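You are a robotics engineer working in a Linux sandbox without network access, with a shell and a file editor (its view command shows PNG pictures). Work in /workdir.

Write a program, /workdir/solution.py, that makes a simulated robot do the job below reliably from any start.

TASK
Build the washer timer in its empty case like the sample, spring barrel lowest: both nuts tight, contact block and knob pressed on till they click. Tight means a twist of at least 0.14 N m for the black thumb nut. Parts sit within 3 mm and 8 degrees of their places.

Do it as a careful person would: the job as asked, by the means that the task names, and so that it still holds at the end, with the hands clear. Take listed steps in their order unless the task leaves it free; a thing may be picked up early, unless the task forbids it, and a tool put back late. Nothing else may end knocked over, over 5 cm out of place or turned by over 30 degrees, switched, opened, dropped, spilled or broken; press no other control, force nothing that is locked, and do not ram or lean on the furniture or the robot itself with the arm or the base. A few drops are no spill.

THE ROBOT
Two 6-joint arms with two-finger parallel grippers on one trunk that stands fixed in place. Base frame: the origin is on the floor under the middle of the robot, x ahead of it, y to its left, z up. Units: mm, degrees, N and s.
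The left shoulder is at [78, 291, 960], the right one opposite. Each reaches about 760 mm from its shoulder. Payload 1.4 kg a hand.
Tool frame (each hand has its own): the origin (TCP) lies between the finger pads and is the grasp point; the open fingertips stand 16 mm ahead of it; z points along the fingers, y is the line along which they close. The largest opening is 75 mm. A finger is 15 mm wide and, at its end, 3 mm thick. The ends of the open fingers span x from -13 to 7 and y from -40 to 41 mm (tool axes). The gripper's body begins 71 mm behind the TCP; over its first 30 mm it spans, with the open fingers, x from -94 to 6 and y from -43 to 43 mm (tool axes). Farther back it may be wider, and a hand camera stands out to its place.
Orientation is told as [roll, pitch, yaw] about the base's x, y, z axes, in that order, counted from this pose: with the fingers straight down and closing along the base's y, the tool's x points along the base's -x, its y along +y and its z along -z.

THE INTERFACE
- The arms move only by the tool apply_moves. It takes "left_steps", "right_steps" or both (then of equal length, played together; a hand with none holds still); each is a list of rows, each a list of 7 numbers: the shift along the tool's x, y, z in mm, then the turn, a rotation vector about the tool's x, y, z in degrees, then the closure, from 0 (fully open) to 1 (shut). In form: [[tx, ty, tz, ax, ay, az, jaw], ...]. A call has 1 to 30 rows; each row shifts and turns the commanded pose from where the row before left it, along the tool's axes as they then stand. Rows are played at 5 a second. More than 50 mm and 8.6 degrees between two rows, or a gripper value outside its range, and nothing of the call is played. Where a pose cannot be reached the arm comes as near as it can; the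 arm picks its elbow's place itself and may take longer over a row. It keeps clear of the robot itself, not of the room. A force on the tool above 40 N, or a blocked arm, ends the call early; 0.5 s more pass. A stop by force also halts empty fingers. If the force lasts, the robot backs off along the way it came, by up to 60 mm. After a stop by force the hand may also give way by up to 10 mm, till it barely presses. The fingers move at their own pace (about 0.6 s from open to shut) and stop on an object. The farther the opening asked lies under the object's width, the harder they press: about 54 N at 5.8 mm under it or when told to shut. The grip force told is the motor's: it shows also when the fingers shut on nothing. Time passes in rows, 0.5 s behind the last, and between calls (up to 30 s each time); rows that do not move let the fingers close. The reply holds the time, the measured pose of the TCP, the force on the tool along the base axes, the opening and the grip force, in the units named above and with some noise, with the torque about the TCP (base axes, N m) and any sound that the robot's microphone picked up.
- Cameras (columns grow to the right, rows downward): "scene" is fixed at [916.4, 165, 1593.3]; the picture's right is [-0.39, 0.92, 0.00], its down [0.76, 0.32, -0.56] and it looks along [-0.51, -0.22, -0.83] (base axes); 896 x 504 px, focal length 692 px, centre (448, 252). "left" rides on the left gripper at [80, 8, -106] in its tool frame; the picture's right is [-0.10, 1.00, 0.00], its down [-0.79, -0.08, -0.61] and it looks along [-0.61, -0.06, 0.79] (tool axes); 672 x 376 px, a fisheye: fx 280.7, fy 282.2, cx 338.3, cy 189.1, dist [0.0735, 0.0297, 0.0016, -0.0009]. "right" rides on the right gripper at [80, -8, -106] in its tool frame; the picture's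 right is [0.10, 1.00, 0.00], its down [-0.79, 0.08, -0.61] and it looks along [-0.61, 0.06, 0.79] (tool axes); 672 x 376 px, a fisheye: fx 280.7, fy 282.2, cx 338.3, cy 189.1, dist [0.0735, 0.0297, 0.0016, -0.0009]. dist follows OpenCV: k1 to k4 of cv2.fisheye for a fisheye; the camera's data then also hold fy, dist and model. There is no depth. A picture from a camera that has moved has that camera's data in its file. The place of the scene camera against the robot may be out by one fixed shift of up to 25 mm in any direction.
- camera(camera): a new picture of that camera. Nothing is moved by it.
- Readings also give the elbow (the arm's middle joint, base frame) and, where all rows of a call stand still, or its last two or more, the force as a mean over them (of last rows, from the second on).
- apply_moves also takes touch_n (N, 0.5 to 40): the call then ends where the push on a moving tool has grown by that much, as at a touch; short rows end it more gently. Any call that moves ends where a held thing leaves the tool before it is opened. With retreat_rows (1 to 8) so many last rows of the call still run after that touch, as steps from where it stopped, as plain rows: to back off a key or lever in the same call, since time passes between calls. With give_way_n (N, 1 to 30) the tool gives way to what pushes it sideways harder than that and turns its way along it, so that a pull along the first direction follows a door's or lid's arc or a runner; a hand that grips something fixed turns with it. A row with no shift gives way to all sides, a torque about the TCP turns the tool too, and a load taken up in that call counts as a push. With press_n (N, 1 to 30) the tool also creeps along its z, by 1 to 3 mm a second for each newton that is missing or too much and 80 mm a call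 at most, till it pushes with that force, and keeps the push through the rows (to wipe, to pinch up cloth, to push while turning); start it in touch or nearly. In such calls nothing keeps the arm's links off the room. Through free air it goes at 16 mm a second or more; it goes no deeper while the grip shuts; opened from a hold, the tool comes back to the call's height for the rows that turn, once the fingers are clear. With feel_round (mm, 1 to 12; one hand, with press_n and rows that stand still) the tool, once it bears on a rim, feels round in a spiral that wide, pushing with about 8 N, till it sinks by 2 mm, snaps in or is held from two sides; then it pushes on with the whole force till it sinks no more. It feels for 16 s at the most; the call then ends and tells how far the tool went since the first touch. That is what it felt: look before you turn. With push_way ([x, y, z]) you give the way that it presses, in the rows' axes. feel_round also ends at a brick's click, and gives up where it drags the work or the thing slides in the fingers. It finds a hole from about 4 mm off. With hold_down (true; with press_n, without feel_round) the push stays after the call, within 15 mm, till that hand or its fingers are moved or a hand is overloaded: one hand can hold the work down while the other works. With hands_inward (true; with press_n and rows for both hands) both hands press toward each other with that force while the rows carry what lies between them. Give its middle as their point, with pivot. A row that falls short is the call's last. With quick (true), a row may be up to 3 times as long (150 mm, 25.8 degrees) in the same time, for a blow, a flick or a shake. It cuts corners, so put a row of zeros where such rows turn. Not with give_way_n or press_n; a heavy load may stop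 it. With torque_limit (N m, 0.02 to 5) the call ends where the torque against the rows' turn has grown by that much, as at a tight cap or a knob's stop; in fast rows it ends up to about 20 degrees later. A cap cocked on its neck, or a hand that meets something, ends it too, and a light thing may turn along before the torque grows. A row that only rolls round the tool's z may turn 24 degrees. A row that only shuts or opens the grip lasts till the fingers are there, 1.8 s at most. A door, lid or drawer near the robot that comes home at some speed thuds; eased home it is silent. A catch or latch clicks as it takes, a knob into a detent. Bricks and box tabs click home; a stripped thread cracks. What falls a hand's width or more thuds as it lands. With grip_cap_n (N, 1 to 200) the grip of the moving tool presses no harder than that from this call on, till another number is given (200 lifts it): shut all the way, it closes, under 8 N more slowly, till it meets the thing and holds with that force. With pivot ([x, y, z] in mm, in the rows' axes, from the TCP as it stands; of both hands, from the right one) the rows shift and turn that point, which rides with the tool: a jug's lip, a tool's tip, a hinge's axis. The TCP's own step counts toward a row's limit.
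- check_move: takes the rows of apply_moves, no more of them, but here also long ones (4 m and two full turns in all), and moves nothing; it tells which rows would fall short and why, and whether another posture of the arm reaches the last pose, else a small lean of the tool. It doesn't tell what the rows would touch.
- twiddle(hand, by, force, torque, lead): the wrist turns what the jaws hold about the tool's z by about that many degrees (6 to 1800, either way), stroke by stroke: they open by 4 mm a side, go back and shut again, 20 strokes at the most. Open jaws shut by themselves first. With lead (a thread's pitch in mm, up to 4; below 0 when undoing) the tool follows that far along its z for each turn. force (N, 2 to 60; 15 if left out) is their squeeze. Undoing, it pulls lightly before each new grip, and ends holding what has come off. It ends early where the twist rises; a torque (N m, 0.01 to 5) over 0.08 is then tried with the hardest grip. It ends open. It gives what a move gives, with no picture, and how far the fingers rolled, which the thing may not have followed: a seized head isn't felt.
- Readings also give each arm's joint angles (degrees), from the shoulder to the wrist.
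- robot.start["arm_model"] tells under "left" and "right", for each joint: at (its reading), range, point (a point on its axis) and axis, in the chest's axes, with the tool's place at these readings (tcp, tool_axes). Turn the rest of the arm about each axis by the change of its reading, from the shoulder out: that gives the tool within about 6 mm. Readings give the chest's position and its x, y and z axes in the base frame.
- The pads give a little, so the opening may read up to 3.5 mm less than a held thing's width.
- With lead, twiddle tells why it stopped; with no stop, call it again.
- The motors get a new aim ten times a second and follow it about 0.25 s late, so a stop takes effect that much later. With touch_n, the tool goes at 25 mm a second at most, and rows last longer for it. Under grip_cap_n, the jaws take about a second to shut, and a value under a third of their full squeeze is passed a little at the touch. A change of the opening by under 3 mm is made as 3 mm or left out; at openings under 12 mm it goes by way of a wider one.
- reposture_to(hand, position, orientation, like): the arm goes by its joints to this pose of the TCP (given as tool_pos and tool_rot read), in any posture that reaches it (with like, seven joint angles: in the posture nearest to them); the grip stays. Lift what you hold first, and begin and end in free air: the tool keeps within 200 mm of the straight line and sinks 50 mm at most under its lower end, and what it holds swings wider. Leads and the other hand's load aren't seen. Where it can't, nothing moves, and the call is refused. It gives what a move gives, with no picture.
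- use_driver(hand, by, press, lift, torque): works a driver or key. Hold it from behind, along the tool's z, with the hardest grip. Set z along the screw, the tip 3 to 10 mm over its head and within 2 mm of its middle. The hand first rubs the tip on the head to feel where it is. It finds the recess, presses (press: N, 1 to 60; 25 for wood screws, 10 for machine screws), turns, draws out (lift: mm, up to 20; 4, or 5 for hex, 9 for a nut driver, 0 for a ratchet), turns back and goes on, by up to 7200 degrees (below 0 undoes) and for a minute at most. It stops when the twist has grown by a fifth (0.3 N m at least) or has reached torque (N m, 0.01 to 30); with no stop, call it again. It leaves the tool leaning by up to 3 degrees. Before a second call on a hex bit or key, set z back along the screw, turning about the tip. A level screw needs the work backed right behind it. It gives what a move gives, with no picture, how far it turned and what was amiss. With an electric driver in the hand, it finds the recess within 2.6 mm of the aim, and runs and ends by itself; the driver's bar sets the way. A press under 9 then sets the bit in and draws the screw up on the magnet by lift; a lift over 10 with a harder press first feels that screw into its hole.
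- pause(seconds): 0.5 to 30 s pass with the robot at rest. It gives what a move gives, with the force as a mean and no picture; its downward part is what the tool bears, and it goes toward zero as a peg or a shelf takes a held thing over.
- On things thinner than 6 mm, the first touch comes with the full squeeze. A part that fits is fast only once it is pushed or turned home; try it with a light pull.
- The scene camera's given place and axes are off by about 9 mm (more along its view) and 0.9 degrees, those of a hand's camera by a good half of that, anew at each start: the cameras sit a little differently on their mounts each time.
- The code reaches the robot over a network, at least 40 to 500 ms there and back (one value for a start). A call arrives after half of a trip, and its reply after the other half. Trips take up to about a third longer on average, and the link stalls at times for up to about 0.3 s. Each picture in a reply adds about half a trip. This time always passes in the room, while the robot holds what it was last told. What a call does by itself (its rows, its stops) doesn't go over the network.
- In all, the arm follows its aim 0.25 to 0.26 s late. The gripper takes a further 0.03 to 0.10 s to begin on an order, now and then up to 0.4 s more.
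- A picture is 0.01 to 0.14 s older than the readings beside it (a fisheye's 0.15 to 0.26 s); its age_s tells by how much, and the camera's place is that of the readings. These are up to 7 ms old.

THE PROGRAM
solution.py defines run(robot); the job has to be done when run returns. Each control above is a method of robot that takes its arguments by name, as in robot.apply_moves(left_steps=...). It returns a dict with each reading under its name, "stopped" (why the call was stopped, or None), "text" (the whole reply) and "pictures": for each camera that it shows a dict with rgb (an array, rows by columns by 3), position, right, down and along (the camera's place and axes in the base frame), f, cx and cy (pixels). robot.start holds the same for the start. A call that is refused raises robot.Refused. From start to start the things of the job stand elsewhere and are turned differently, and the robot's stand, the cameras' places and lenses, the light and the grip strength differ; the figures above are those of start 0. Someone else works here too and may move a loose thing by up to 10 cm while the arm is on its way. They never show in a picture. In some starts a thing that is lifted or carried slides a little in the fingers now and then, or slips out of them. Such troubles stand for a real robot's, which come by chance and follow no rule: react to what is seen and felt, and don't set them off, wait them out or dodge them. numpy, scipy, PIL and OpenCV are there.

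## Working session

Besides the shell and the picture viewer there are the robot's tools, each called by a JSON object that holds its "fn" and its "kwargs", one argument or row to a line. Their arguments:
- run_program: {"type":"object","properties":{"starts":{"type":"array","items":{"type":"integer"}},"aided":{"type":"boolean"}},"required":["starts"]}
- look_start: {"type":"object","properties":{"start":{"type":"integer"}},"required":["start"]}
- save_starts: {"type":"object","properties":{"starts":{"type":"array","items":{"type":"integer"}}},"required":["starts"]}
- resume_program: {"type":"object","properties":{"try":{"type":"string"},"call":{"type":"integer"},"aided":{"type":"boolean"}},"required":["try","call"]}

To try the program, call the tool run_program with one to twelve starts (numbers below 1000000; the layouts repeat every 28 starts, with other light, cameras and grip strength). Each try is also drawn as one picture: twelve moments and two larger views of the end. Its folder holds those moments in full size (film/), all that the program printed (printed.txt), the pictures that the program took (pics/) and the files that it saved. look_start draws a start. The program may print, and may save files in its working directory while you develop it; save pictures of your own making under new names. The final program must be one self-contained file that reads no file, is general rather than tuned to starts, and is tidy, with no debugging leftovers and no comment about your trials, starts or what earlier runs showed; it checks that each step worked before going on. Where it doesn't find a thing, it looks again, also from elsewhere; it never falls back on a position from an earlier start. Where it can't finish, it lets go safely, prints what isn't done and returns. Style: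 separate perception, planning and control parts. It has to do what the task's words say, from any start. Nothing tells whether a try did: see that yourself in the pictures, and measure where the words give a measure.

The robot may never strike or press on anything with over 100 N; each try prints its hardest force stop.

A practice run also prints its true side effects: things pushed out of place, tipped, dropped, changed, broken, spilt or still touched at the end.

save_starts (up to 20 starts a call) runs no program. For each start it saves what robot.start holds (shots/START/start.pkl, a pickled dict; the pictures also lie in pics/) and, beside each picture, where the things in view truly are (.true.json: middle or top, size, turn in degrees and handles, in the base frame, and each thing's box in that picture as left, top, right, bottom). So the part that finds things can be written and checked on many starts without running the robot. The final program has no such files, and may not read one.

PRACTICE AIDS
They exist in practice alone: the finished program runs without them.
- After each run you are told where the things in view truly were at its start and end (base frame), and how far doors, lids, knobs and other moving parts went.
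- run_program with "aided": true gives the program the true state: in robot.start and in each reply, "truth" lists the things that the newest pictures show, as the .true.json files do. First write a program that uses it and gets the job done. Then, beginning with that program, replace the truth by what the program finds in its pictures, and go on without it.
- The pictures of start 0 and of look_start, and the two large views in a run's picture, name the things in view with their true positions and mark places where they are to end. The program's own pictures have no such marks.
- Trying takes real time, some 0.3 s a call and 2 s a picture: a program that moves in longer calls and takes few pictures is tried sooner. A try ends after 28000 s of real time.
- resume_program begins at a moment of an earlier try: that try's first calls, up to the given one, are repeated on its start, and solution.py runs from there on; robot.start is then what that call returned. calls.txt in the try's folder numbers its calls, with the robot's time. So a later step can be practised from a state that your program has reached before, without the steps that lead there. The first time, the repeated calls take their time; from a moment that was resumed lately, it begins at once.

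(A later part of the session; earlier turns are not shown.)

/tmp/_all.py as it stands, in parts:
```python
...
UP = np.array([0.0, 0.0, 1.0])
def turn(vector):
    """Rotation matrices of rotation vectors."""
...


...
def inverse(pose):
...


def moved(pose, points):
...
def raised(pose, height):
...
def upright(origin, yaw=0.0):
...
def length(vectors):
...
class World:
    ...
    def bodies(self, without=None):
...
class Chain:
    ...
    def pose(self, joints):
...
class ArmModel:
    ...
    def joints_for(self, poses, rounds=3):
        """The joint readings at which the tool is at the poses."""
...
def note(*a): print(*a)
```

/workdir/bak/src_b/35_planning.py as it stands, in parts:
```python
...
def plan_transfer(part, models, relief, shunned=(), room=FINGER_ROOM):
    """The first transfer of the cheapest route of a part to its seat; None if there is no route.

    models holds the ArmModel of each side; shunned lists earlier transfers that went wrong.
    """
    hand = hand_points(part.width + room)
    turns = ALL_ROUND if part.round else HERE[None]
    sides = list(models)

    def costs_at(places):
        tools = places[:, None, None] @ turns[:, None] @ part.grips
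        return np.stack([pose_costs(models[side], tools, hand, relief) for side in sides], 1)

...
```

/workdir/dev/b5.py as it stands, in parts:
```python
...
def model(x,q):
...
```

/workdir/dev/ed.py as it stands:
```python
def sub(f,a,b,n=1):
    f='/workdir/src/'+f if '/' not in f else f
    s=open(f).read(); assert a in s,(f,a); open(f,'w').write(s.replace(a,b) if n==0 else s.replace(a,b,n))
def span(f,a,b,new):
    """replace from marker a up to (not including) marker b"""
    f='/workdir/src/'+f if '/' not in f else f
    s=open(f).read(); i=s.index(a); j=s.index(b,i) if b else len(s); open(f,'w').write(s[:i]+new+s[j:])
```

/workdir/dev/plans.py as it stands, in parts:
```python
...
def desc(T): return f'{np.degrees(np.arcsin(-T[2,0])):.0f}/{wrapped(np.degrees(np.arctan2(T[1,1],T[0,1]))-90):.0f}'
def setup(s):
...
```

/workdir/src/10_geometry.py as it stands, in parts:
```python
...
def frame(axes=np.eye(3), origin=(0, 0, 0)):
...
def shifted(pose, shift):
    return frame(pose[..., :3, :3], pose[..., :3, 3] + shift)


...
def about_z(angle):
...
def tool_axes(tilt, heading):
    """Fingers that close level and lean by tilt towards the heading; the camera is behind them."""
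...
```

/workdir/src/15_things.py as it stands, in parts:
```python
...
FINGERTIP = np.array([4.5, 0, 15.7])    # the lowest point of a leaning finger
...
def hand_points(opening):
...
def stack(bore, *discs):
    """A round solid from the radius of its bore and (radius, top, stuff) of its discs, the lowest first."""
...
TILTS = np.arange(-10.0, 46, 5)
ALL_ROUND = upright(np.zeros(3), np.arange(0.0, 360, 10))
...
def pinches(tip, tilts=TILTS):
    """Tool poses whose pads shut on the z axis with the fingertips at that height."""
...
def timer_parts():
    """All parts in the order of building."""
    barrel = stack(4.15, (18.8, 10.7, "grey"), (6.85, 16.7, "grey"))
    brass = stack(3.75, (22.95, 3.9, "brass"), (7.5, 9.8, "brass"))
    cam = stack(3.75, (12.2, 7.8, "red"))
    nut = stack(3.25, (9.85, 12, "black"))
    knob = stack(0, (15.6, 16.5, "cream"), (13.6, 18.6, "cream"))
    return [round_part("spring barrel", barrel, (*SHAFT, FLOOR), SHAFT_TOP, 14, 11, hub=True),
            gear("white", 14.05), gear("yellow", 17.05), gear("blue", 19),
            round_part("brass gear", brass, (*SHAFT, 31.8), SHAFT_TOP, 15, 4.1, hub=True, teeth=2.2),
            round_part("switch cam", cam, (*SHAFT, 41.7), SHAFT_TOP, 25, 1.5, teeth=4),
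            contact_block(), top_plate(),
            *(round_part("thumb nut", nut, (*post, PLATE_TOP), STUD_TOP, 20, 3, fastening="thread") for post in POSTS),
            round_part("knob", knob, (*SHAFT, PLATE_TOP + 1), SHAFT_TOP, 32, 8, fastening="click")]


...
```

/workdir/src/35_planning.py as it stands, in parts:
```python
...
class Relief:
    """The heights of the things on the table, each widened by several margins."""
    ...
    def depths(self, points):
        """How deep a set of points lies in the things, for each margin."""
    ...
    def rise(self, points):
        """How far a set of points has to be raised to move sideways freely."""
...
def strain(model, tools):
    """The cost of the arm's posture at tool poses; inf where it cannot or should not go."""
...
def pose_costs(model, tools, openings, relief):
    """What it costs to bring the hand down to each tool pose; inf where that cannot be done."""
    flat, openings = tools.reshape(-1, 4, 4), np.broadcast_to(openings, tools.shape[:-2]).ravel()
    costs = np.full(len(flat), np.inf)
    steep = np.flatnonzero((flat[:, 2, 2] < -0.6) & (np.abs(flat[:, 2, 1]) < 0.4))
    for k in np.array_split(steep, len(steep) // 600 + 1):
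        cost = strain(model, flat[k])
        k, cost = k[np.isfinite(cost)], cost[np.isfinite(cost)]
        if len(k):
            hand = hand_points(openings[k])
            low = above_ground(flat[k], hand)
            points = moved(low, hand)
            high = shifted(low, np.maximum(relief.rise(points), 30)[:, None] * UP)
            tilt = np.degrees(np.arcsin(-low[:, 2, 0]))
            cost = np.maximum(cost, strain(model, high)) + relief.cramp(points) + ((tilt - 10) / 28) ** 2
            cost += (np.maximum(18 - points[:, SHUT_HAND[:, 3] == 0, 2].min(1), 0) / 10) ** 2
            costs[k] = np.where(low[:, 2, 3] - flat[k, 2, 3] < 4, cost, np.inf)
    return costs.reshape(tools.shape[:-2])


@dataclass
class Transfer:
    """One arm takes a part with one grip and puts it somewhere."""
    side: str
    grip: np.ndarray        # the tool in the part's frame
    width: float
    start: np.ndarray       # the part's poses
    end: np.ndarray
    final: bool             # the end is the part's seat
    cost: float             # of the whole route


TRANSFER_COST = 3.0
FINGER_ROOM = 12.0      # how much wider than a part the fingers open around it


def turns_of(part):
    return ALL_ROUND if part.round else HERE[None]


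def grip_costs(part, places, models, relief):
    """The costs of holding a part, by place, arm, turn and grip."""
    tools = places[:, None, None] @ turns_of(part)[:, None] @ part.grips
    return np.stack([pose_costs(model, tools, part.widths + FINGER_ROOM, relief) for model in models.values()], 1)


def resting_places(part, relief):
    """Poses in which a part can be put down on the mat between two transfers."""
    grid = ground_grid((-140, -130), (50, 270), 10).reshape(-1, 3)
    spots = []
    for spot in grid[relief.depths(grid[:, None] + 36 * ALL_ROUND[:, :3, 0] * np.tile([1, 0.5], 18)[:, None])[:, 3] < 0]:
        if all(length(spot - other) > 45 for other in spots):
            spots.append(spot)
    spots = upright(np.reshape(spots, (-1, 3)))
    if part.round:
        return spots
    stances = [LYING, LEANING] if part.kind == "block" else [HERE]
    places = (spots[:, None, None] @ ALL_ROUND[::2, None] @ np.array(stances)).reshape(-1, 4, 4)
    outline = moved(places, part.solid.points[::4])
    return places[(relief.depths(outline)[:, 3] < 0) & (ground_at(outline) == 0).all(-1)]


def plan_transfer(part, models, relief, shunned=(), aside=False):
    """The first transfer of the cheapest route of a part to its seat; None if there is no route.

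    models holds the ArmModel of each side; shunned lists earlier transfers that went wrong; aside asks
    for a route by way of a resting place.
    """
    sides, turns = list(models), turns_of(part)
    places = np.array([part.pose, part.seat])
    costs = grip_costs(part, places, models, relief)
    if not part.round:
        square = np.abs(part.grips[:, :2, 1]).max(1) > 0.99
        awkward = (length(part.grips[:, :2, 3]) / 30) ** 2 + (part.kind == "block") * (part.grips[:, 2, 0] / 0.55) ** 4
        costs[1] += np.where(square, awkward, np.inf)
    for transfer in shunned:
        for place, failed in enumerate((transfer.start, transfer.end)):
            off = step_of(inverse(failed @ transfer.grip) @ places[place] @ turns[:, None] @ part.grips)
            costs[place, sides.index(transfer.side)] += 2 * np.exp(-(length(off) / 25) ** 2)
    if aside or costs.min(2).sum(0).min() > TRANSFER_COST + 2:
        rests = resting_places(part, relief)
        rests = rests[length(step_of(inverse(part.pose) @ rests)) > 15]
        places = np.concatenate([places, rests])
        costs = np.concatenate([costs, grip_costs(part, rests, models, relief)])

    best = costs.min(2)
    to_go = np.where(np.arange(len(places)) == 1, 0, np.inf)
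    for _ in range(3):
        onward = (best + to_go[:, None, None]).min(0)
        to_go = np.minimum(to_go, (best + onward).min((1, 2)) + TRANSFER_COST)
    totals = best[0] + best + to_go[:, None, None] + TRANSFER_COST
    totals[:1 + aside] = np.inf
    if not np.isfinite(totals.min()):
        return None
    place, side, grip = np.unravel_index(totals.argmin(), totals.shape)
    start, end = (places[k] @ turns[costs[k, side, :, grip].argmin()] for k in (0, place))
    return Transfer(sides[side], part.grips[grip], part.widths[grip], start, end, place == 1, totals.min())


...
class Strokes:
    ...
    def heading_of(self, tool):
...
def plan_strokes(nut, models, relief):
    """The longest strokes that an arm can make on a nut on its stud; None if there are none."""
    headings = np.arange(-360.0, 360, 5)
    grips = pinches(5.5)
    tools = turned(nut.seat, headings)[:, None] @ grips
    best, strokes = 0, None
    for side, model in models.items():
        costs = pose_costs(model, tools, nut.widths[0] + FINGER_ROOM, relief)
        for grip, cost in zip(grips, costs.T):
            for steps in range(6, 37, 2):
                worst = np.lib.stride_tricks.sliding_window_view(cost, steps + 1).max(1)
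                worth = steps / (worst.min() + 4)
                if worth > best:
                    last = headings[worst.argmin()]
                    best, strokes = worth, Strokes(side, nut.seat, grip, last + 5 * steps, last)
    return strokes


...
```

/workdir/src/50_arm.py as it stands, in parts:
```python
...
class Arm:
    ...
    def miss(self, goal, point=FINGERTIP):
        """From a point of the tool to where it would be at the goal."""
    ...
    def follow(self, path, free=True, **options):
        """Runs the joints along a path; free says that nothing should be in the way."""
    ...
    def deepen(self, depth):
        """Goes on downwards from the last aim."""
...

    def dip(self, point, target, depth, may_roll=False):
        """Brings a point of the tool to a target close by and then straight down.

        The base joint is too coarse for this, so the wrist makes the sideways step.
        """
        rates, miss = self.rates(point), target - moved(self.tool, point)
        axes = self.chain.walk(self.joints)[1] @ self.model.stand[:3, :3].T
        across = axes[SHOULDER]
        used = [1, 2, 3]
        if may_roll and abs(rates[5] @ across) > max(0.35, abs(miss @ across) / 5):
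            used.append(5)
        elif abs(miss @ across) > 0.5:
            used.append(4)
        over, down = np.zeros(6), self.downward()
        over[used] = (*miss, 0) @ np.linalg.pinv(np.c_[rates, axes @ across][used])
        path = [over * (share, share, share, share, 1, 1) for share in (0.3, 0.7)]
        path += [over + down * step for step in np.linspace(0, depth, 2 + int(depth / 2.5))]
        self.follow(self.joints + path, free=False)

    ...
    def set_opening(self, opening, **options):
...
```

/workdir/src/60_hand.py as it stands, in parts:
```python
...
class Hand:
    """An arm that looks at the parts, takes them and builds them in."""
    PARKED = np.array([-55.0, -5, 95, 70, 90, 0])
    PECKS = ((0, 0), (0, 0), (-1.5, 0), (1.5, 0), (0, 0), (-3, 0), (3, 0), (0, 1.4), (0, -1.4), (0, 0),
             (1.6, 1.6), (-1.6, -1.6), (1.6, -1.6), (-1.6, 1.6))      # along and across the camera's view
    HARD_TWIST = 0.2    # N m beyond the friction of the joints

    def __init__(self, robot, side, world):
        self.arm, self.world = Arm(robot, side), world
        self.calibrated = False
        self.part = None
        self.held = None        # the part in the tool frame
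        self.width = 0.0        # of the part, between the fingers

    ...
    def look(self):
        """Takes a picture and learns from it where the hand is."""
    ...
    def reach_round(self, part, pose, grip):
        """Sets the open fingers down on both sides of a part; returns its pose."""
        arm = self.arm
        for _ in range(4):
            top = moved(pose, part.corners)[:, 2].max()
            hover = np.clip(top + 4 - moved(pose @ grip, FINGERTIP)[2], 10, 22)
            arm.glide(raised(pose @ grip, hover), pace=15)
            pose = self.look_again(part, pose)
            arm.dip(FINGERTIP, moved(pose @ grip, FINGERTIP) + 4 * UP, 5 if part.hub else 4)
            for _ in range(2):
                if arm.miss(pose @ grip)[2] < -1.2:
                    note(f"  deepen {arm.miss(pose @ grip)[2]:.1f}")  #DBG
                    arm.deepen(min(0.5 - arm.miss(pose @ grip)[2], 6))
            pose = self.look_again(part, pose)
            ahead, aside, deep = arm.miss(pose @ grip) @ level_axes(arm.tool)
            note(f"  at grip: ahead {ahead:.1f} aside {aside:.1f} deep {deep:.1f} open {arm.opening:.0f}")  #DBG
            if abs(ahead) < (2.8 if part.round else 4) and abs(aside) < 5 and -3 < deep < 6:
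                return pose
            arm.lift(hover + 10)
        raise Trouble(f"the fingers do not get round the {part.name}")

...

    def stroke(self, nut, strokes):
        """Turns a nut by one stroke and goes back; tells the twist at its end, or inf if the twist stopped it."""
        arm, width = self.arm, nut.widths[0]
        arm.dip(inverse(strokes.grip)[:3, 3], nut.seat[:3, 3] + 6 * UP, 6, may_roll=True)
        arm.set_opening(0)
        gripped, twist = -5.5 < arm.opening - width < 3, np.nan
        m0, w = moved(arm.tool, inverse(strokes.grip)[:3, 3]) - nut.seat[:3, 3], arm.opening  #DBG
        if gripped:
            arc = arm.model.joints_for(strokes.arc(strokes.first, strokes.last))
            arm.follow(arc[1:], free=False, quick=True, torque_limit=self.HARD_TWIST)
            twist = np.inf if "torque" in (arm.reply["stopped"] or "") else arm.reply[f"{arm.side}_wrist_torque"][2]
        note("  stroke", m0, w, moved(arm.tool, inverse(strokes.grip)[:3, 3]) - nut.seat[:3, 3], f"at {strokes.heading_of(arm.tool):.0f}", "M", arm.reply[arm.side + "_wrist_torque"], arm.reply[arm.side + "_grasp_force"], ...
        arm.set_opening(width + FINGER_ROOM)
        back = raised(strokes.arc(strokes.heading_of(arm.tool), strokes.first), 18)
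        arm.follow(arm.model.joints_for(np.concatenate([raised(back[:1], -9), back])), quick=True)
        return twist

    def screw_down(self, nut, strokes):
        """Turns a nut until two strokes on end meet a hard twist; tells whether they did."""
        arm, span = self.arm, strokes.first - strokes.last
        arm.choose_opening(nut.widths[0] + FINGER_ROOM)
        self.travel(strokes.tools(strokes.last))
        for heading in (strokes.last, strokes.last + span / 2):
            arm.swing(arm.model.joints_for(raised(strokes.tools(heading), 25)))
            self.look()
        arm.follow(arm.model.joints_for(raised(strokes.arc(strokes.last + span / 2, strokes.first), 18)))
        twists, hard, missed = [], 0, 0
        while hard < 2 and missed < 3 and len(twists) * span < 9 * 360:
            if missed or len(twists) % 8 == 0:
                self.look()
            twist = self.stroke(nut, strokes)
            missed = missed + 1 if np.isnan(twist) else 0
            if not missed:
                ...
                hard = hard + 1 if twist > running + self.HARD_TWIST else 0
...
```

View /workdir/v/a.png

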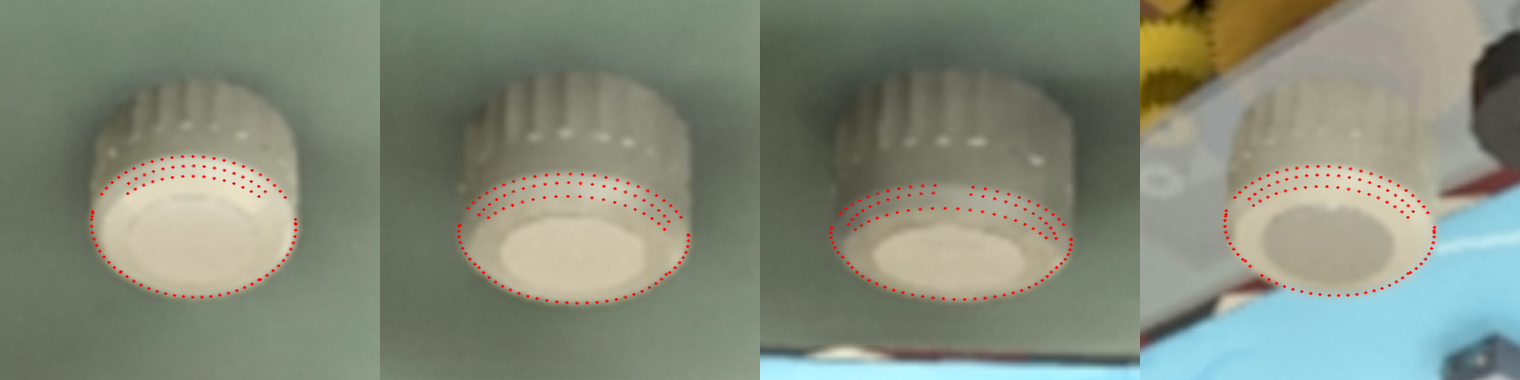

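```bash
cd /workdir/dev; python3 - <<'E'
from ed import *
span('60_hand.py','    def stroke(','    def screw_down(','''    def stroke(self, nut, strokes):
        """Turns a nut by one stroke and goes back; tells the twist at its end, or None if the grip failed."""
        arm, width, axis = self.arm, nut.widths[0], inverse(strokes.grip)[:3, 3]
        arm.dip(axis, nut.seat[:3, 3] + 6 * UP, 6, may_roll=True)
        arm.settle(axis, nut.seat[2, 3])
        arm.set_opening(0)
        m0, w = moved(arm.tool, axis) - nut.seat[:3, 3], arm.opening  #DBG
        arc = arm.model.joints_for(strokes.arc(strokes.first, strokes.last))
        turned_round = -5.5 < arm.opening - width < 3 and arm.follow(arc[1:], free=False, quick=True)
        twist = arm.reply[f"{arm.side}_wrist_torque"][2] if turned_round else None
        note("  stroke", m0, w, moved(arm.tool, axis) - nut.seat[:3, 3], f"at {strokes.heading_of(arm.tool):.0f}", "M", arm.reply[arm.side + "_wrist_torque"], arm.reply[arm.side + "_grasp_force"])  #DBG
        arm.set_opening(width + FINGER_ROOM)
        back = raised(strokes.arc(strokes.heading_of(arm.tool), strokes.first), 18)
        arm.follow(arm.model.joints_for(np.concatenate([raised(back[:1], -9), back])), quick=True)
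        return twist

''')
span('60_hand.py','        twists, hard, missed',None,'''        twists, hard, failed = [], 0, 0
        while hard < 2 and failed < 4 and len(twists) * span < 8 * 360:
            if failed or len(twists) % 8 == 0:
                self.look()
            twist = self.stroke(nut, strokes)
            failed = failed + 1 if twist is None else 0
            if twist is not None:
                running = np.median(twists) if len(twists) > 3 else 0.1
                hard = hard + 1 if twist > running + self.HARD_TWIST else 0
                twists.append(twist)
        self.rise(least=30)
        return hard == 2
''')
sub('60_hand.py','HARD_TWIST = 0.2 ','HARD_TWIST = 0.16')
sub('60_hand.py','''            for _ in range(2):
                if arm.miss(pose @ grip)[2] < -1.2:
                    note(f"  deepen {arm.miss(pose @ grip)[2]:.1f}")  #DBG
                    arm.deepen(min(0.5 - arm.miss(pose @ grip)[2], 6))
''','''            arm.settle(FINGERTIP, moved(pose @ grip, FINGERTIP)[2])
''')
sub('50_arm.py','''    def dip(self''','''    def settle(self, point, height):
        """Goes on downwards where a point of the tool has stopped short of a height."""
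        for _ in range(2):
            over = moved(self.tool, point)[2] - height
            if over > 1.2:
                note(f"  deepen {over:.1f}")  #DBG
                self.deepen(min(over + 0.5, 6))

    def dip(self''')
sub('35_planning.py','grips = pinches(5.5)','grips = pinches(4)')
sub('15_things.py','stack(0, (15.6, 16.5, "cream"), (13.6, 18.6, "cream"))','stack(0, (15.75, 16.7, "cream"), (13.9, 18.7, "cream"))')
sub('15_things.py','PLATE_TOP + 1)','PLATE_TOP + 2.1)')
E
cat > b1.py <<'E'
exec(open('plans.py').read().split("if __name__")[0])
for s,k in ((4,9),(6,9),(14,9),(20,9),(21,8),(5,5)):
    W,models,stand=setup(s); p=W.parts[k]
    print('layout',s,p.name,p.pose[:3,3],{h:(m.shoulder_at[:2].round(),length((m.shoulder_at-p.pose[:3,3])[:2]).round()) for h,m in models.items()})
    print('  near',[(q.name,q.pose[:2,3].round()) for q in W.parts if q is not p and length(q.pose[:3,3]-p.pose[:3,3])<90])
    for stage in ('empty','built'):
        if stage=='built':
            for q in W.parts[:k]: q.pose=q.seat
        rel=Relief(W.bodies(p),p)
        for h,m in models.items():
            tools=(upright(p.pose[:3,3])@ALL_ROUND)[:,None]@p.grips
            ok=np.isfinite(strain(m,tools))&np.isfinite(strain(m,raised(tools,30)))
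            if not ok.any(): continue
            for room in (12,6):
                d=rel.depths(moved(tools,hand_points(p.widths[0]+room)))[...,0]
                d=np.where(ok,d,99); o=np.argsort(d.ravel())[:4]
                print('  ',stage,h,room,'reach',ok.sum(),'mintilt',TILTS[ok.any(0)].min(),[(desc(tools.reshape(-1,4,4)[i]),round(float(d.ravel()[i]),1)) for i in o])
E
python3 b1.py
```

```text
layout 4 thumb nut [-12.76 -98.53   0.  ] {'left': (array([-238.,  510.]), np.float64(648.0)), 'right': (array([-662.,   85.]), np.float64(675.0))}
  near []
   empty left 12 reach 12 mintilt 40.0 [('45/-40', 5.7), ('45/-50', 16.4), ('40/-50', 19.1), ('40/-70', 20.6)]
   empty left 6 reach 12 mintilt 40.0 [('45/-40', 3.6), ('40/-50', 5.8), ('40/-80', 9.8), ('45/-50', 10.7)]
   empty right 12 reach 2 mintilt 45.0 [('45/-10', 9.0), ('45/-20', 9.0), ('-0/-20', 99.0), ('5/-20', 99.0)]
   empty right 6 reach 2 mintilt 45.0 [('45/-10', 3.6), ('45/-20', 3.6), ('-0/-20', 99.0), ('5/-20', 99.0)]
   built left 12 reach 12 mintilt 40.0 [('40/-90', 36.4), ('40/-80', 38.9), ('45/-40', 39.8), ('45/-80', 43.3)]
   built left 6 reach 12 mintilt 40.0 [('40/-90', 36.6), ('40/-80', 36.6), ('45/-40', 37.6), ('40/-50', 38.9)]
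   built right 12 reach 2 mintilt 45.0 [('45/-10', 20.1), ('45/-20', 39.8), ('-0/-20', 99.0), ('5/-20', 99.0)]
   built right 6 reach 2 mintilt 45.0 [('45/-10', 10.7), ('45/-20', 24.1), ('-0/-20', 99.0), ('5/-20', 99.0)]
layout 6 thumb nut [68.56 25.21  0.  ] {'left': (array([-187.,  560.]), np.float64(593.0)), 'right': (array([-612.,  136.]), np.float64(689.0))}
  near []
   empty left 12 reach 44 mintilt 25.0 [('40/-10', 2.9), ('45/-10', 3.6), ('35/-20', 4.7), ('40/-20', 5.2)]
   empty left 6 reach 44 mintilt 25.0 [('40/-10', 0.6), ('45/-10', 2.7), ('35/-20', 4.7), ('40/-20', 5.2)]
   built left 12 reach 44 mintilt 25.0 [('40/-10', 4.7), ('35/-20', 4.7), ('30/-30', 8.5), ('35/-30', 8.7)]
   built left 6 reach 44 mintilt 25.0 [('40/-10', 4.7), ('35/-20', 4.7), ('30/-30', 6.8), ('35/-30', 7.1)]
layout 14 thumb nut [ 72.09 -74.49   0.  ] {'left': (array([-238.,  510.]), np.float64(661.0)), 'right': (array([-662.,   85.]), np.float64(751.0))}
  near []
   empty left 12 reach 5 mintilt 45.0 [('45/-50', 5.9), ('45/-60', 7.8), ('45/-40', 7.9), ('45/-70', 9.0)]
   empty left 6 reach 5 mintilt 45.0 [('45/-50', 5.9), ('45/-60', 7.8), ('45/-40', 7.9), ('45/-70', 9.0)]
   built left 12 reach 5 mintilt 45.0 [('45/-80', 9.0), ('45/-40', 38.0), ('45/-70', 43.7), ('45/-60', 45.0)]
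   built left 6 reach 5 mintilt 45.0 [('45/-80', 9.0), ('45/-40', 38.0), ('45/-70', 43.7), ('45/-60', 45.0)]
layout 20 thumb nut [-29.73 -91.46   0.  ] {'left': (array([-88., 659.]), np.float64(753.0)), 'right': (array([-512.,  235.]), np.float64(582.0))}
  near [('contact block', array([-92., -72.]))]
   empty right 12 reach 53 mintilt 25.0 [('35/-70', 4.7), ('40/-70', 5.2), ('45/-70', 5.7), ('30/-70', 6.8)]
   empty right 6 reach 53 mintilt 25.0 [('30/-70', 4.2), ('35/-70', 4.7), ('40/-70', 5.2), ('45/-70', 5.7)]
   built right 12 reach 53 mintilt 25.0 [('45/30', 9.0), ('40/0', 9.0), ('45/0', 9.0), ('40/20', 9.0)]
   built right 6 reach 53 mintilt 25.0 [('45/-10', 9.0), ('45/30', 9.0), ('45/0', 9.0), ('40/0', 9.0)]
layout 21 thumb nut [  9.9 -93.7   0. ] {'left': (array([-282.,  690.]), np.float64(837.0)), 'right': (array([-282.,   90.]), np.float64(345.0))}
  near []
   empty right 12 reach 257 mintilt -10.0 [('20/-100', -7.9), ('15/-90', -5.8), ('25/-100', -4.4), ('30/-100', -3.6)]
   empty right 6 reach 257 mintilt -10.0 [('20/-100', -7.9), ('25/-100', -7.1), ('15/-90', -5.8), ('30/-100', -3.6)]
   built right 12 reach 257 mintilt -10.0 [('15/-90', -5.8), ('20/-80', -1.7), ('20/-90', 3.9), ('25/-80', 5.9)]
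   built right 6 reach 257 mintilt -10.0 [('15/-90', -5.8), ('20/-90', 3.9), ('15/-80', 6.2), ('10/-90', 6.9)]
layout 5 switch cam [-41.05 -97.12   0.  ] {'left': (array([-238.,  560.]), np.float64(686.0)), 'right': (array([-662.,  136.]), np.float64(663.0))}
  near []
   empty right 12 reach 5 mintilt 45.0 [('45/-10', 10.5), ('45/-20', 10.5), ('45/0', 10.5), ('45/-40', 10.5)]
   empty right 6 reach 5 mintilt 45.0 [('45/-40', 9.3), ('45/-10', 10.5), ('45/-20', 10.5), ('45/0', 10.5)]
   built right 12 reach 5 mintilt 45.0 [('45/-10', 10.5), ('45/-20', 10.5), ('45/0', 10.5), ('45/-40', 10.5)]
   built right 6 reach 5 mintilt 45.0 [('45/-40', 9.3), ('45/-10', 10.5), ('45/-20', 10.5), ('45/0', 10.5)]
```

```bash
cd /workdir; cp -r src bak/src_d; cd dev; python3 - <<'E'
from ed import *
sub('35_planning.py','(flat[:, 2, 2] < -0.6)','(flat[:, 2, 2] < -0.55)')
sub('35_planning.py','''def plan_transfer(part, models, relief, shunned=(), aside=False):''','''def plan_transfer(part, models, relief, shunned=()):''')
sub('35_planning.py','''shunned lists earlier transfers that went wrong; aside asks
    for a route by way of a resting place.
''','''shunned lists earlier transfers that went wrong.
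''')
sub('35_planning.py','if aside or costs','if costs')
sub('35_planning.py','totals[:1 + aside] = np.inf','totals[0] = np.inf')
sub('35_planning.py','''@dataclass
class Strokes:''','''@dataclass
class Pull:
    """One arm hooks a part from behind with its fingers a little open and draws it over the mat."""
    side: str
    opening: float
    hook: np.ndarray        # the tool behind the part
    way: np.ndarray         # the shift of the part
    cost: float


HOOK_GAP = 7.0


def hooks(part, headings, opening):
    """Tool poses in which the backs of the fingers touch a part, by heading and tilt."""
    tilts, middle = np.arange(15.0, 56, 5), moved(part.pose, part.solid.middle)
    ground = moved(part.pose, part.corners)[:, 2].min()
    tip = np.array([*middle[:2], ground + 1.5])
    corners = moved(part.pose, part.corners) - tip
    forward = about_z(headings)[:, :, 0]
    beyond = ((forward @ corners.T)[:, None] + np.outer(np.tan(np.radians(tilts)), corners[:, 2])).max(-1)
    axes = tool_axes(tilts, headings[:, None])
    return frame(axes, tip + beyond[..., None] * forward[:, None] - axes @ FINGERTIP)


def plan_pull(part, models, relief):
    """The cheapest pull that brings a part to where a hand can take it; None if there is none."""
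    middle = moved(part.pose, part.solid.middle)
    core = middle + 0.7 * (moved(part.pose, part.solid.points) - middle)
    opening = 0.9 * length(part.corners[:, :2]).max()
    stations, pulls = np.arange(-HOOK_GAP, 190, 9), []
    for bearing in np.arange(0.0, 360, 10):
        ways = stations[:, None] * about_z(bearing)[:, 0]
        ways = ways[:1 + np.cumprod(relief.depths(core + ways[1:, None])[:, 0] < 0).sum()]
        if len(ways) < 5:
            continue
        skews = np.arange(-20.0, 21, 10)
        tools = shifted(hooks(part, bearing + 180 + skews, opening), ways[:, None, None])
        for side, model in models.items():
            costs = np.maximum.accumulate(pose_costs(model, tools, opening, relief)) + (skews[:, None] / 20) ** 2
            for k in range(4, len(ways), 3):
                hook = tools[0].reshape(-1, 4, 4)[costs[k].argmin()]
                pulls.append(Pull(side, opening, hook, ways[k], costs[k].min() + stations[k] / 80))
    pulls = sorted((pull for pull in pulls if np.isfinite(pull.cost)), key=lambda pull: pull.cost)[:40]
    for pull in pulls:
        pull.cost += grip_costs(part, shifted(part.pose, pull.way)[None], models, relief).min()
    return min((pull for pull in pulls if np.isfinite(pull.cost)), key=lambda pull: pull.cost, default=None)


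@dataclass
class Strokes:''')
sub('35_planning.py','def hooks(part, headings, opening):','def hooks(part, headings):')
sub('35_planning.py','hooks(part, bearing + 180 + skews, opening)','hooks(part, bearing + 180 + skews)')
sub('10_geometry.py','''    return frame(pose[..., :3, :3], pose[..., :3, 3] + shift)''','''    return frame(pose[..., :3, :3], pose[..., :3, 3] + shift)''')
E
cat > b2.py <<'E'
exec(open('plans.py').read().split("if __name__")[0])
for s,k in ((4,9),(6,9),(14,9),(20,9),(21,8),(5,5)):
    W,models,stand=setup(s); p=W.parts[k]
    for q in W.parts[:k]: q.pose=q.seat
    for it in range(3):
        t0=time.time(); rel=Relief(W.bodies(p),p); tr=plan_transfer(p,models,rel)
        if tr is not None: print('   then',tr.side,round(tr.cost,1),desc(tr.start@tr.grip),desc(tr.end@tr.grip),tr.final); break
        u=plan_pull(p,models,rel)
        print(s,p.name,p.pose[:3,3],None if u is None else (u.side,desc(u.hook),u.way,round(u.cost,1),rel.depths(moved(u.hook,hand_points(u.opening))),models[u.side].joints_for(u.hook)),f'{time.time()-t0:.1f}s')
        if u is None: break
        p.pose=shifted(p.pose,u.way)
E
python3 b2.py
```

```text
4 thumb nut [-12.76 -98.53   0.  ] None 1.8s
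6 thumb nut [68.56 25.21  0.  ] ('left', '35/-70', array([ 0., 83.,  0.]), np.float64(3.6), array([-10.21,  -6.13,  -3.67,   3.7 ,  18.1 ], dtype=float32), array([19.25, 69.98, 50.66, 24.49, 86.7 , -4.72])) 2.7s
   then left 3.3 20/-65 20/-70 True
14 thumb nut [ 72.09 -74.49   0.  ] None 1.6s
20 thumb nut [-29.73 -91.46   0.  ] None 2.3s
21 thumb nut [  9.9 -93.7   0. ] None 1.3s
5 switch cam [-41.05 -97.12   0.  ] ('right', '50/-10', array([-55.15,   9.72,   0.  ]), np.float64(9.7), array([-11.56,  -9.63,  -7.7 ,  10.66,  55.36], dtype=float32), array([22.93, 81.67, 35.03, 13.93, 80.78, -7.83])) 2.0s
   then left 6.9 45/-79 45/-70 True
```

```bash
cd /workdir/dev; cat > b3.py <<'E'
exec(open('plans.py').read().split("if __name__")[0])
for s,k,side,bear in ((4,9,'right',180),(14,9,'left',90),(20,9,'right',180),(21,8,'right',180)):
    W,models,stand=setup(s); p=W.parts[k]
    for q in W.parts[:k]: q.pose=q.seat
    rel=Relief(W.bodies(p),p); m=models[side]
    middle = moved(p.pose, p.solid.middle)
    core = middle + 0.7 * (moved(p.pose, p.solid.points) - middle)
    ways=np.arange(-7,190,9)[:,None]*about_z(bear)[:,0]
    print(s,'free',rel.depths(core+ways[1:,None])[:,0].round())
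    H=hooks(p,bear+180+np.array([-20.,-10,0,10,20]))
    for w in (0,3,6,10):
        T=shifted(H,ways[w]); j=m.joints_for(T)
        print(' station',w)
        d=rel.depths(moved(T,hand_points(9.)))[...,0]
        for a in range(1,4): print('   elbow',j[a,:,2].round(),'strain',strain(m,T)[a].round(),'depth',d[a].round())
E
python3 b3.py
```

```text
4 free [-22. -22. -22. -22. -22. -22. -22. -22. -22. -22. -22. -22. -22. -22. -22. -22. -22. -22. -22. -22. -22.]
 station 0
   elbow [19. 19. 19. 19. 19. 19. 19. 19. 36.] strain [inf inf inf inf inf inf inf inf  1.] depth [ 4.  1.  2.  4.  7.  6.  9. 12.  9.]
   elbow [19. 19. 19. 19. 19. 19. 19. 19. 31.] strain [inf inf inf inf inf inf inf inf  3.] depth [-4.  0. -3. -5. -3. -5. -2. -6. -3.]
   elbow [19. 19. 19. 19. 19. 19. 19. 19. 19.] strain [inf inf inf inf inf inf inf inf inf] depth [ 6. -3. -3.  0. -6. -5. -8. -6.  3.]
 station 3
   elbow [19. 19. 19. 19. 19. 19. 32. 48. 57.] strain [inf inf inf inf inf inf  3.  0.  0.] depth [  2.  -0.  -6. -13. -17. -19. -16. -13.  -6.]
   elbow [19. 19. 19. 19. 19. 19. 25. 44. 54.] strain [inf inf inf inf inf inf inf  0.  0.] depth [-11. -15. -14. -18. -22. -21. -18. -15.  -6.]
   elbow [19. 19. 19. 19. 19. 19. 19. 36. 47.] strain [inf inf inf inf inf inf inf  2.  0.] depth [  4.   2.  -3.  -8. -10. -18. -16. -13.  -6.]
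 station 6
   elbow [19. 19. 19. 19. 19. 41. 54. 64. 70.] strain [inf inf inf inf inf  0.  0.  0.  0.] depth [-12. -22. -22. -22. -22. -22. -22. -18.  -6.]
   elbow [19. 19. 19. 19. 19. 37. 52. 61. 68.] strain [inf inf inf inf inf  1.  0.  0.  0.] depth [-14. -22. -22. -22. -22. -22. -22. -18.  -6.]
   elbow [19. 19. 19. 19. 19. 28. 46. 56. 63.] strain [inf inf inf inf inf  4.  0.  0.  0.] depth [  2.  -7. -18. -22. -22. -22. -22. -18.  -6.]
 station 10
   elbow [19. 19. 19. 36. 53. 64. 72. 79. 85.] strain [inf inf inf  1.  0.  0.  0.  0.  0.] depth [-22. -22. -22. -22. -22. -22. -22. -18.  -6.]
   elbow [19. 19. 19. 33. 51. 62. 70. 77. 82.] strain [inf inf inf  2.  0.  0.  0.  0.  0.] depth [-22. -22. -22. -22. -22. -22. -22. -18.  -6.]
   elbow [19. 19. 19. 25. 46. 58. 66. 73. 78.] strain [inf inf inf inf  0.  0.  0.  0.  0.] depth [-22. -22. -22. -22. -22. -22. -22. -18.  -6.]
14 free [-22. -22. -22. -22. -22. -22. -22. -22. -22. -22. -22. -22. -22. -22. -22. -22. -22. -22. -22. -22. -22.]
 station 0
   elbow [20. 20. 20. 20. 20. 20. 20. 20. 20.] strain [inf inf inf inf inf inf inf inf inf] depth [-10. -20. -22. -20. -21. -19. -16. -13.  -6.]
   elbow [20. 20. 20. 20. 20. 20. 20. 20. 35.] strain [inf inf inf inf inf inf inf inf  2.] depth [-10. -20. -22. -20. -18. -16.  -5.   8.  20.]
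   elbow [20. 20. 20. 20. 20. 20. 20. 30. 44.] strain [inf inf inf inf inf inf inf  3.  0.] depth [-10. -20. -18. -15. -10.  -5.   8.  20.  32.]
 station 3
   elbow [20. 20. 20. 20. 20. 20. 20. 30. 43.] strain [inf inf inf inf inf inf inf  4.  1.] depth [-15. -14. -15. -16. -19. -19. -16. -13.  -6.]
   elbow [20. 20. 20. 20. 20. 20. 29. 45. 54.] strain [inf inf inf inf inf inf  4.  0.  0.] depth [-22. -22. -22. -20. -18. -16.  -5.   8.  20.]
   elbow [20. 20. 20. 20. 20. 20. 39. 52. 60.] strain [inf inf inf inf inf inf  1.  0.  0.] depth [-22. -22. -18. -15. -10.  -5.   8.  20.  32.]
 station 6
   elbow [20. 20. 20. 20. 20. 20. 40. 51. 58.] strain [inf inf inf inf inf inf  1.  0.  1.] depth [-10. -12. -15. -16. -19. -19. -16. -13.  -6.]
   elbow [20. 20. 20. 20. 20. 37. 51. 60. 66.] strain [inf inf inf inf inf  1.  0.  0.  0.] depth [-22. -22. -22. -20. -18. -16. -10.   1.  12.]
   elbow [20. 20. 20. 20. 20. 45. 57. 65. 71.] strain [inf inf inf inf inf  0.  0.  0.  0.] depth [-22. -22. -18. -15. -10.  -5.  -0.  10.  24.]
 station 10
   elbow [20. 20. 20. 20. 41. 52. 60. 67. 72.] strain [inf inf inf inf  1.  0.  0.  0.  1.] depth [-10. -12. -15. -16. -19. -19. -16. -13.  -6.]
   elbow [20. 20. 20. 32. 49. 59. 67. 74. 79.] strain [inf inf inf  3.  0.  0.  0.  0.  0.] depth [-22. -22. -22. -20. -18. -16. -14. -12.  -6.]
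   elbow [20. 20. 20. 38. 53. 64. 72. 78. 84.] strain [inf inf inf  1.  0.  0.  0.  0.  0.] depth [-22. -22. -18. -15. -10.  -5.  -0.   6.  12.]
20 free [-22. -22. -22. -22. -22. -22. -22. -22. -22. -22. -22. -22. -22. -22. -22. -22. -22. -22. -22. -22. -22.]
 station 0
   elbow [19. 19. 19. 38. 53. 64. 72. 78. 83.] strain [inf inf inf  1.  0.  0.  0.  0.  0.] depth [10.  9. 10.  8. 10.  7.  9.  5.  7.]
   elbow [19. 19. 19. 31. 48. 58. 67. 73. 78.] strain [inf inf inf  3.  0.  0.  0.  0.  0.] depth [15.  9. 11.  8.  6.  7.  4.  5.  2.]
   elbow [19. 19. 19. 19. 39. 51. 59. 65. 71.] strain [inf inf inf inf  1.  0.  0.  1.  1.] depth [25. 21. 21. 16. 16. 12. 10. 11. 11.]
 station 3
   elbow [19. 19. 41. 55. 65. 74. 81. 86. 91.] strain [inf inf  1.  0.  0.  0.  0.  0.  0.] depth [-10. -14. -11. -10.  -9.  -7.  -6.  -4.  -4.]
   elbow [19. 19. 36. 51. 61. 69. 76. 81. 86.] strain [inf inf  1.  0.  0.  0.  0.  0.  0.] depth [ 8. -0. -4. -7. -6. -5. -3. -2. -0.]
   elbow [19. 19. 29. 45. 55. 63. 69. 74. 79.] strain [inf inf  4.  0.  0.  0.  0.  1.  1.] depth [18. 14. 12.  7.  7.  7. 10. 11. 11.]
 station 6
   elbow [19. 43. 56. 67. 75. 82. 88. 93. 98.] strain [inf  0.  0.  0.  0.  0.  0.  0.  0.] depth [-22. -22. -22. -22. -22. -22. -22. -18.  -6.]
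   elbow [19. 40. 54. 63. 71. 78. 84. 89. 93.] strain [inf  1.  0.  0.  0.  0.  0.  0.  0.] depth [-15. -15. -17. -18. -18. -21. -21. -18.  -6.]
   elbow [19. 37. 50. 59. 66. 72. 78. 82. 86.] strain [inf  1.  0.  0.  0.  0.  0.  1.  1.] depth [ 1.  4.  3.  2.  5.  5.  6. 10. 11.]
 station 10
   elbow [ 50.  61.  71.  79.  86.  92.  97. 102. 106.] strain [0. 0. 0. 0. 0. 0. 0. 0. 0.] depth [-22. -22. -22. -22. -22. -22. -22. -18.  -6.]
   elbow [ 49.  60.  69.  76.  82.  88.  93.  97. 101.] strain [0. 0. 0. 0. 0. 0. 0. 0. 1.] depth [-22. -22. -22. -22. -22. -22. -22. -18.  -6.]
   elbow [49. 58. 65. 72. 78. 82. 87. 91. 94.] strain [0. 0. 0. 0. 0. 0. 1. 1. 1.] depth [-22. -22. -22. -22. -22. -22. -22. -18.  -6.]
21 free [-22. -22. -22. -22. -22. -22. -22. -22. -22. -22. -22. -22. -22. -22. -22. -22. -22. -22. -22. -22. -22.]
 station 0
   elbow [115. 121. 126. 131. 136. 141. 145. 148. 151.] strain [ 0.  0.  0.  0.  0.  0.  0.  0. inf] depth [ 4.  5. 13. 15. 17. 20. 23. 26. 29.]
   elbow [115. 120. 125. 130. 134. 138. 142. 145. 148.] strain [0. 0. 0. 0. 0. 0. 0. 0. 0.] depth [ 4.  5.  7. 10. 12. 15. 19. 22. 26.]
   elbow [115. 119. 124. 128. 132. 135. 138. 141. 143.] strain [0. 0. 0. 0. 0. 0. 0. 1. 1.] depth [ 4.  5.  4.  6.  7. 11. 10. 15. 19.]
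 station 3
   elbow [121. 127. 132. 137. 141. 146. 150. 153. 156.] strain [ 0.  0.  0.  0.  0.  0.  0. inf inf] depth [ 4.  5. 13. 15. 17. 20. 23. 21. 24.]
   elbow [121. 126. 131. 135. 139. 143. 147. 150. 152.] strain [ 0.  0.  0.  0.  0.  0.  0.  0. inf] depth [ 4.  5.  7.  6.  8.  6.  8. 11.  8.]
   elbow [121. 125. 129. 133. 137. 140. 143. 145. 147.] strain [0. 0. 0. 0. 0. 0. 0. 1. 1.] depth [12.  9.  5.  6.  4.  6.  3.  5.  2.]
 station 6
   elbow [127. 132. 137. 142. 146. 150. 154. 157. 160.] strain [ 0.  0.  0.  0.  0. inf inf inf inf] depth [ -5.  -9. -12. -12. -14. -12. -10.  -8.  -5.]
   elbow [127. 132. 136. 140. 144. 148. 151. 154. 156.] strain [ 0.  0.  0.  0.  0.  0. inf inf inf] depth [ -2.  -5.  -5.  -9. -13. -12. -10.  -8.  -5.]
   elbow [127. 131. 135. 138. 141. 144. 146. 149. 150.] strain [ 0.  0.  0.  0.  0.  0.  1.  1. inf] depth [13.  9.  5.  3.  1. -4. -8. -8. -6.]
 station 10
   elbow [134. 139. 144. 148. 152. 156. 159. 162. 164.] strain [ 0.  0.  0. inf inf inf inf inf inf] depth [-22. -22. -22. -22. -22. -22. -22. -18.  -6.]
   elbow [134. 138. 142. 146. 149. 152. 155. 158. 160.] strain [ 0.  0. inf inf inf inf inf inf inf] depth [-12. -22. -22. -22. -22. -22. -22. -18.  -6.]
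   elbow [134. 138. 141. 144. 146. 148. 150. 152. 153.] strain [ 0.  0.  0. inf inf inf inf inf inf] depth [ -3.  -4.  -5.  -8. -11. -11. -12.  -8.  -6.]
```

```bash
cd /workdir/dev; cat > b4.py <<'E'
exec(open('plans.py').read().split("if __name__")[0])
class R0(Relief): MARGINS=(0,1.5,3,5,8)
def clear(rel,pts): # largest margin kept
    return np.array([-1,0,1.5,3,5,8])[(rel.depths(pts)<-0.5).sum(-1)]
for s,k in ((4,9),(6,9),(14,9),(20,9),(21,8),(5,5)):
    W,models,stand=setup(s); p=W.parts[k]
    for q in W.parts[:min(k,7)]: q.pose=q.seat
    rel=R0(W.bodies(p),p); print('layout',s,p.pose[:3,3])
    heads=np.arange(0.,360,5); tilts=np.arange(-10.,51,5)
    for side,m in models.items():
      for tip in (3,6):
        tools=(upright(p.pose[:3,3],heads))[:,None]@pinches(tip,tilts); tools=tools.reshape(-1,4,4)
        tools=tools[np.isfinite(strain(m,tools))&np.isfinite(strain(m,raised(tools,25)))]
        if not len(tools): continue
        for room in (8,4):
            c=clear(rel,moved(tools,hand_points(p.widths[0]+room))); o=np.argsort(-c)[:3]
            print('  pinch',side,'tip',tip,'room',room,[(desc(tools[i]),float(c[i])) for i in o])
      out=[]
      for roll in (-16,-8,0,8,16):
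        H=hooks(p,heads); tipw=moved(H,[FINGERTIP])[...,0,:]
        Rr=about_z(heads)[:,None]@turn((roll,0,0))@np.swapaxes(about_z(heads),-1,-2)[:,None]@H[...,:3,:3]
        H=frame(Rr,tipw-Rr@FINGERTIP)
        for skew in (-20,0,20):
            d=-about_z(heads+skew)[:,:,0][:,None]
            T=np.stack([shifted(H,d*a) for a in (-4,10,25,40,60)])[:,:,:8].reshape(5,-1,4,4)
            ok=np.isfinite(strain(m,T[0]))&np.isfinite(strain(m,raised(T[0],20))); T=T[:,ok]
            if not ok.any(): continue
            c=clear(rel,moved(T,hand_points(5.))).min(0)
            out+=[(float(c[i]),desc(T[0,i]),roll,skew) for i in np.argsort(-c)[:2]]
      print('  hook',side,sorted(out,key=lambda o:(-o[0],abs(o[2])+abs(o[3])/2))[:5])
E
python3 b4.py
```

```text
layout 4 [-12.76 -98.53   0.  ]
  pinch left tip 3 room 8 [('50/-110', -1.0), ('45/-105', -1.0), ('50/-105', -1.0)]
  pinch left tip 3 room 4 [('45/-45', 0.0), ('45/-50', 0.0), ('50/-110', -1.0)]
  pinch left tip 6 room 8 [('45/-45', 0.0), ('50/-45', 0.0), ('50/-110', -1.0)]
  pinch left tip 6 room 4 [('50/-35', 1.5), ('45/-35', 1.5), ('50/-40', 1.5)]
  hook left [(1.5, '49/-25', -8, 20), (1.5, '44/-30', -8, 20), (-1.0, '50/-100', 0, 0), (-1.0, '50/-95', 0, 0), (-1.0, '49/-90', -8, 0)]
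  pinch right tip 3 room 8 [('50/0', -1.0), ('50/5', -1.0), ('50/10', -1.0)]
  pinch right tip 3 room 4 [('50/0', 1.5), ('45/-5', 1.5), ('45/-15', 0.0)]
  pinch right tip 6 room 8 [('50/0', 0.0), ('50/-45', 0.0), ('50/5', -1.0)]
  pinch right tip 6 room 4 [('50/0', 1.5), ('50/5', 1.5), ('50/10', 1.5)]
  hook right [(0.0, '47/-5', -16, 0), (-1.0, '47/0', -16, 0), (-1.0, '47/-55', 16, 0), (-1.0, '47/-50', 16, 0), (-1.0, '47/0', -16, -20)]
layout 6 [68.56 25.21  0.  ]
  pinch left tip 3 room 8 [('45/-125', -1.0), ('50/-125', -1.0), ('40/-120', -1.0)]
  pinch left tip 3 room 4 [('45/-5', 0.0), ('45/-125', -1.0), ('40/-120', -1.0)]
  pinch left tip 6 room 8 [('45/-5', 1.5), ('40/-10', 1.5), ('35/-15', 1.5)]
  pinch left tip 6 room 4 [('45/-5', 1.5), ('40/-10', 1.5), ('35/-15', 1.5)]
  hook left [(5.0, '44/-90', -8, 0), (5.0, '49/-90', -8, 0), (5.0, '30/-80', 0, -20), (5.0, '35/-80', 0, -20), (5.0, '38/-90', -16, 0)]
  pinch right tip 3 room 8 [('50/0', -1.0), ('50/5', -1.0), ('50/-25', -1.0)]
  pinch right tip 3 room 4 [('50/0', -1.0), ('50/5', -1.0), ('50/-25', -1.0)]
  pinch right tip 6 room 8 [('50/0', -1.0), ('50/5', -1.0), ('50/-25', -1.0)]
  pinch right tip 6 room 4 [('50/0', -1.0), ('50/5', -1.0), ('50/-25', -1.0)]
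  hook right []
layout 14 [ 72.09 -74.49   0.  ]
  pinch left tip 3 room 8 [('50/-95', -1.0), ('50/-90', -1.0), ('45/-85', -1.0)]
  pinch left tip 3 room 4 [('50/-95', -1.0), ('50/-90', -1.0), ('45/-85', -1.0)]
  pinch left tip 6 room 8 [('50/-95', -1.0), ('50/-90', -1.0), ('45/-85', -1.0)]
  pinch left tip 6 room 4 [('50/-95', -1.0), ('50/-90', -1.0), ('45/-85', -1.0)]
  hook left [(5.0, '49/-100', 8, 0), (3.0, '47/-100', 16, 0), (1.5, '49/-95', 8, 0), (1.5, '43/-100', 16, 0), (1.5, '43/-95', 16, -20)]
  hook right []
layout 20 [-29.73 -91.46   0.  ]
  hook left []
  pinch right tip 3 room 8 [('25/0', -1.0), ('30/0', -1.0), ('35/0', -1.0)]
  pinch right tip 3 room 4 [('30/-75', 0.0), ('25/0', -1.0), ('35/0', -1.0)]
  pinch right tip 6 room 8 [('30/-75', 1.5), ('35/-70', 0.0), ('30/-70', 0.0)]
  pinch right tip 6 room 4 [('35/-75', 1.5), ('30/-75', 1.5), ('45/-75', 0.0)]
  hook right [(5.0, '40/0', 8, 0), (5.0, '44/0', 8, 0), (5.0, '45/-20', 0, 20), (5.0, '50/-20', 0, 20), (5.0, '40/-20', -8, 20)]
layout 21 [  9.9 -93.7   0. ]
  hook left []
  pinch right tip 3 room 8 [('20/-90', 5.0), ('20/-95', 5.0), ('25/-100', 3.0)]
  pinch right tip 3 room 4 [('20/-90', 5.0), ('20/-95', 5.0), ('25/-100', 3.0)]
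  pinch right tip 6 room 8 [('20/-90', 5.0), ('20/-85', 5.0), ('25/-95', 5.0)]
  pinch right tip 6 room 4 [('25/-95', 5.0), ('30/-100', 5.0), ('20/-95', 5.0)]
  hook right [(5.0, '15/0', 0, 0), (5.0, '20/0', 0, 0), (5.0, '15/0', -8, 0), (5.0, '20/0', -8, 0), (5.0, '30/-20', 0, 20)]
layout 5 [-41.05 -97.12   0.  ]
  pinch left tip 3 room 8 [('50/-75', 0.0), ('50/-90', -1.0), ('50/-85', -1.0)]
  pinch left tip 3 room 4 [('50/-75', 0.0), ('50/-90', -1.0), ('50/-85', -1.0)]
  pinch left tip 6 room 8 [('50/-75', 3.0), ('50/-70', 3.0), ('50/-65', 1.5)]
  pinch left tip 6 room 4 [('50/-75', 3.0), ('50/-70', 3.0), ('50/-65', 1.5)]
  hook left []
  pinch right tip 3 room 8 [('45/0', -1.0), ('50/0', -1.0), ('45/5', -1.0)]
  pinch right tip 3 room 4 [('45/0', -1.0), ('50/0', -1.0), ('45/5', -1.0)]
  pinch right tip 6 room 8 [('45/0', -1.0), ('50/0', -1.0), ('45/5', -1.0)]
  pinch right tip 6 room 4 [('50/-55', 0.0), ('45/0', -1.0), ('45/5', -1.0)]
  hook right [(5.0, '50/0', 0, 0), (5.0, '50/-10', 0, 0), (5.0, '49/0', -8, 0), (5.0, '49/5', -8, 0), (5.0, '49/-10', 8, 0)]
```

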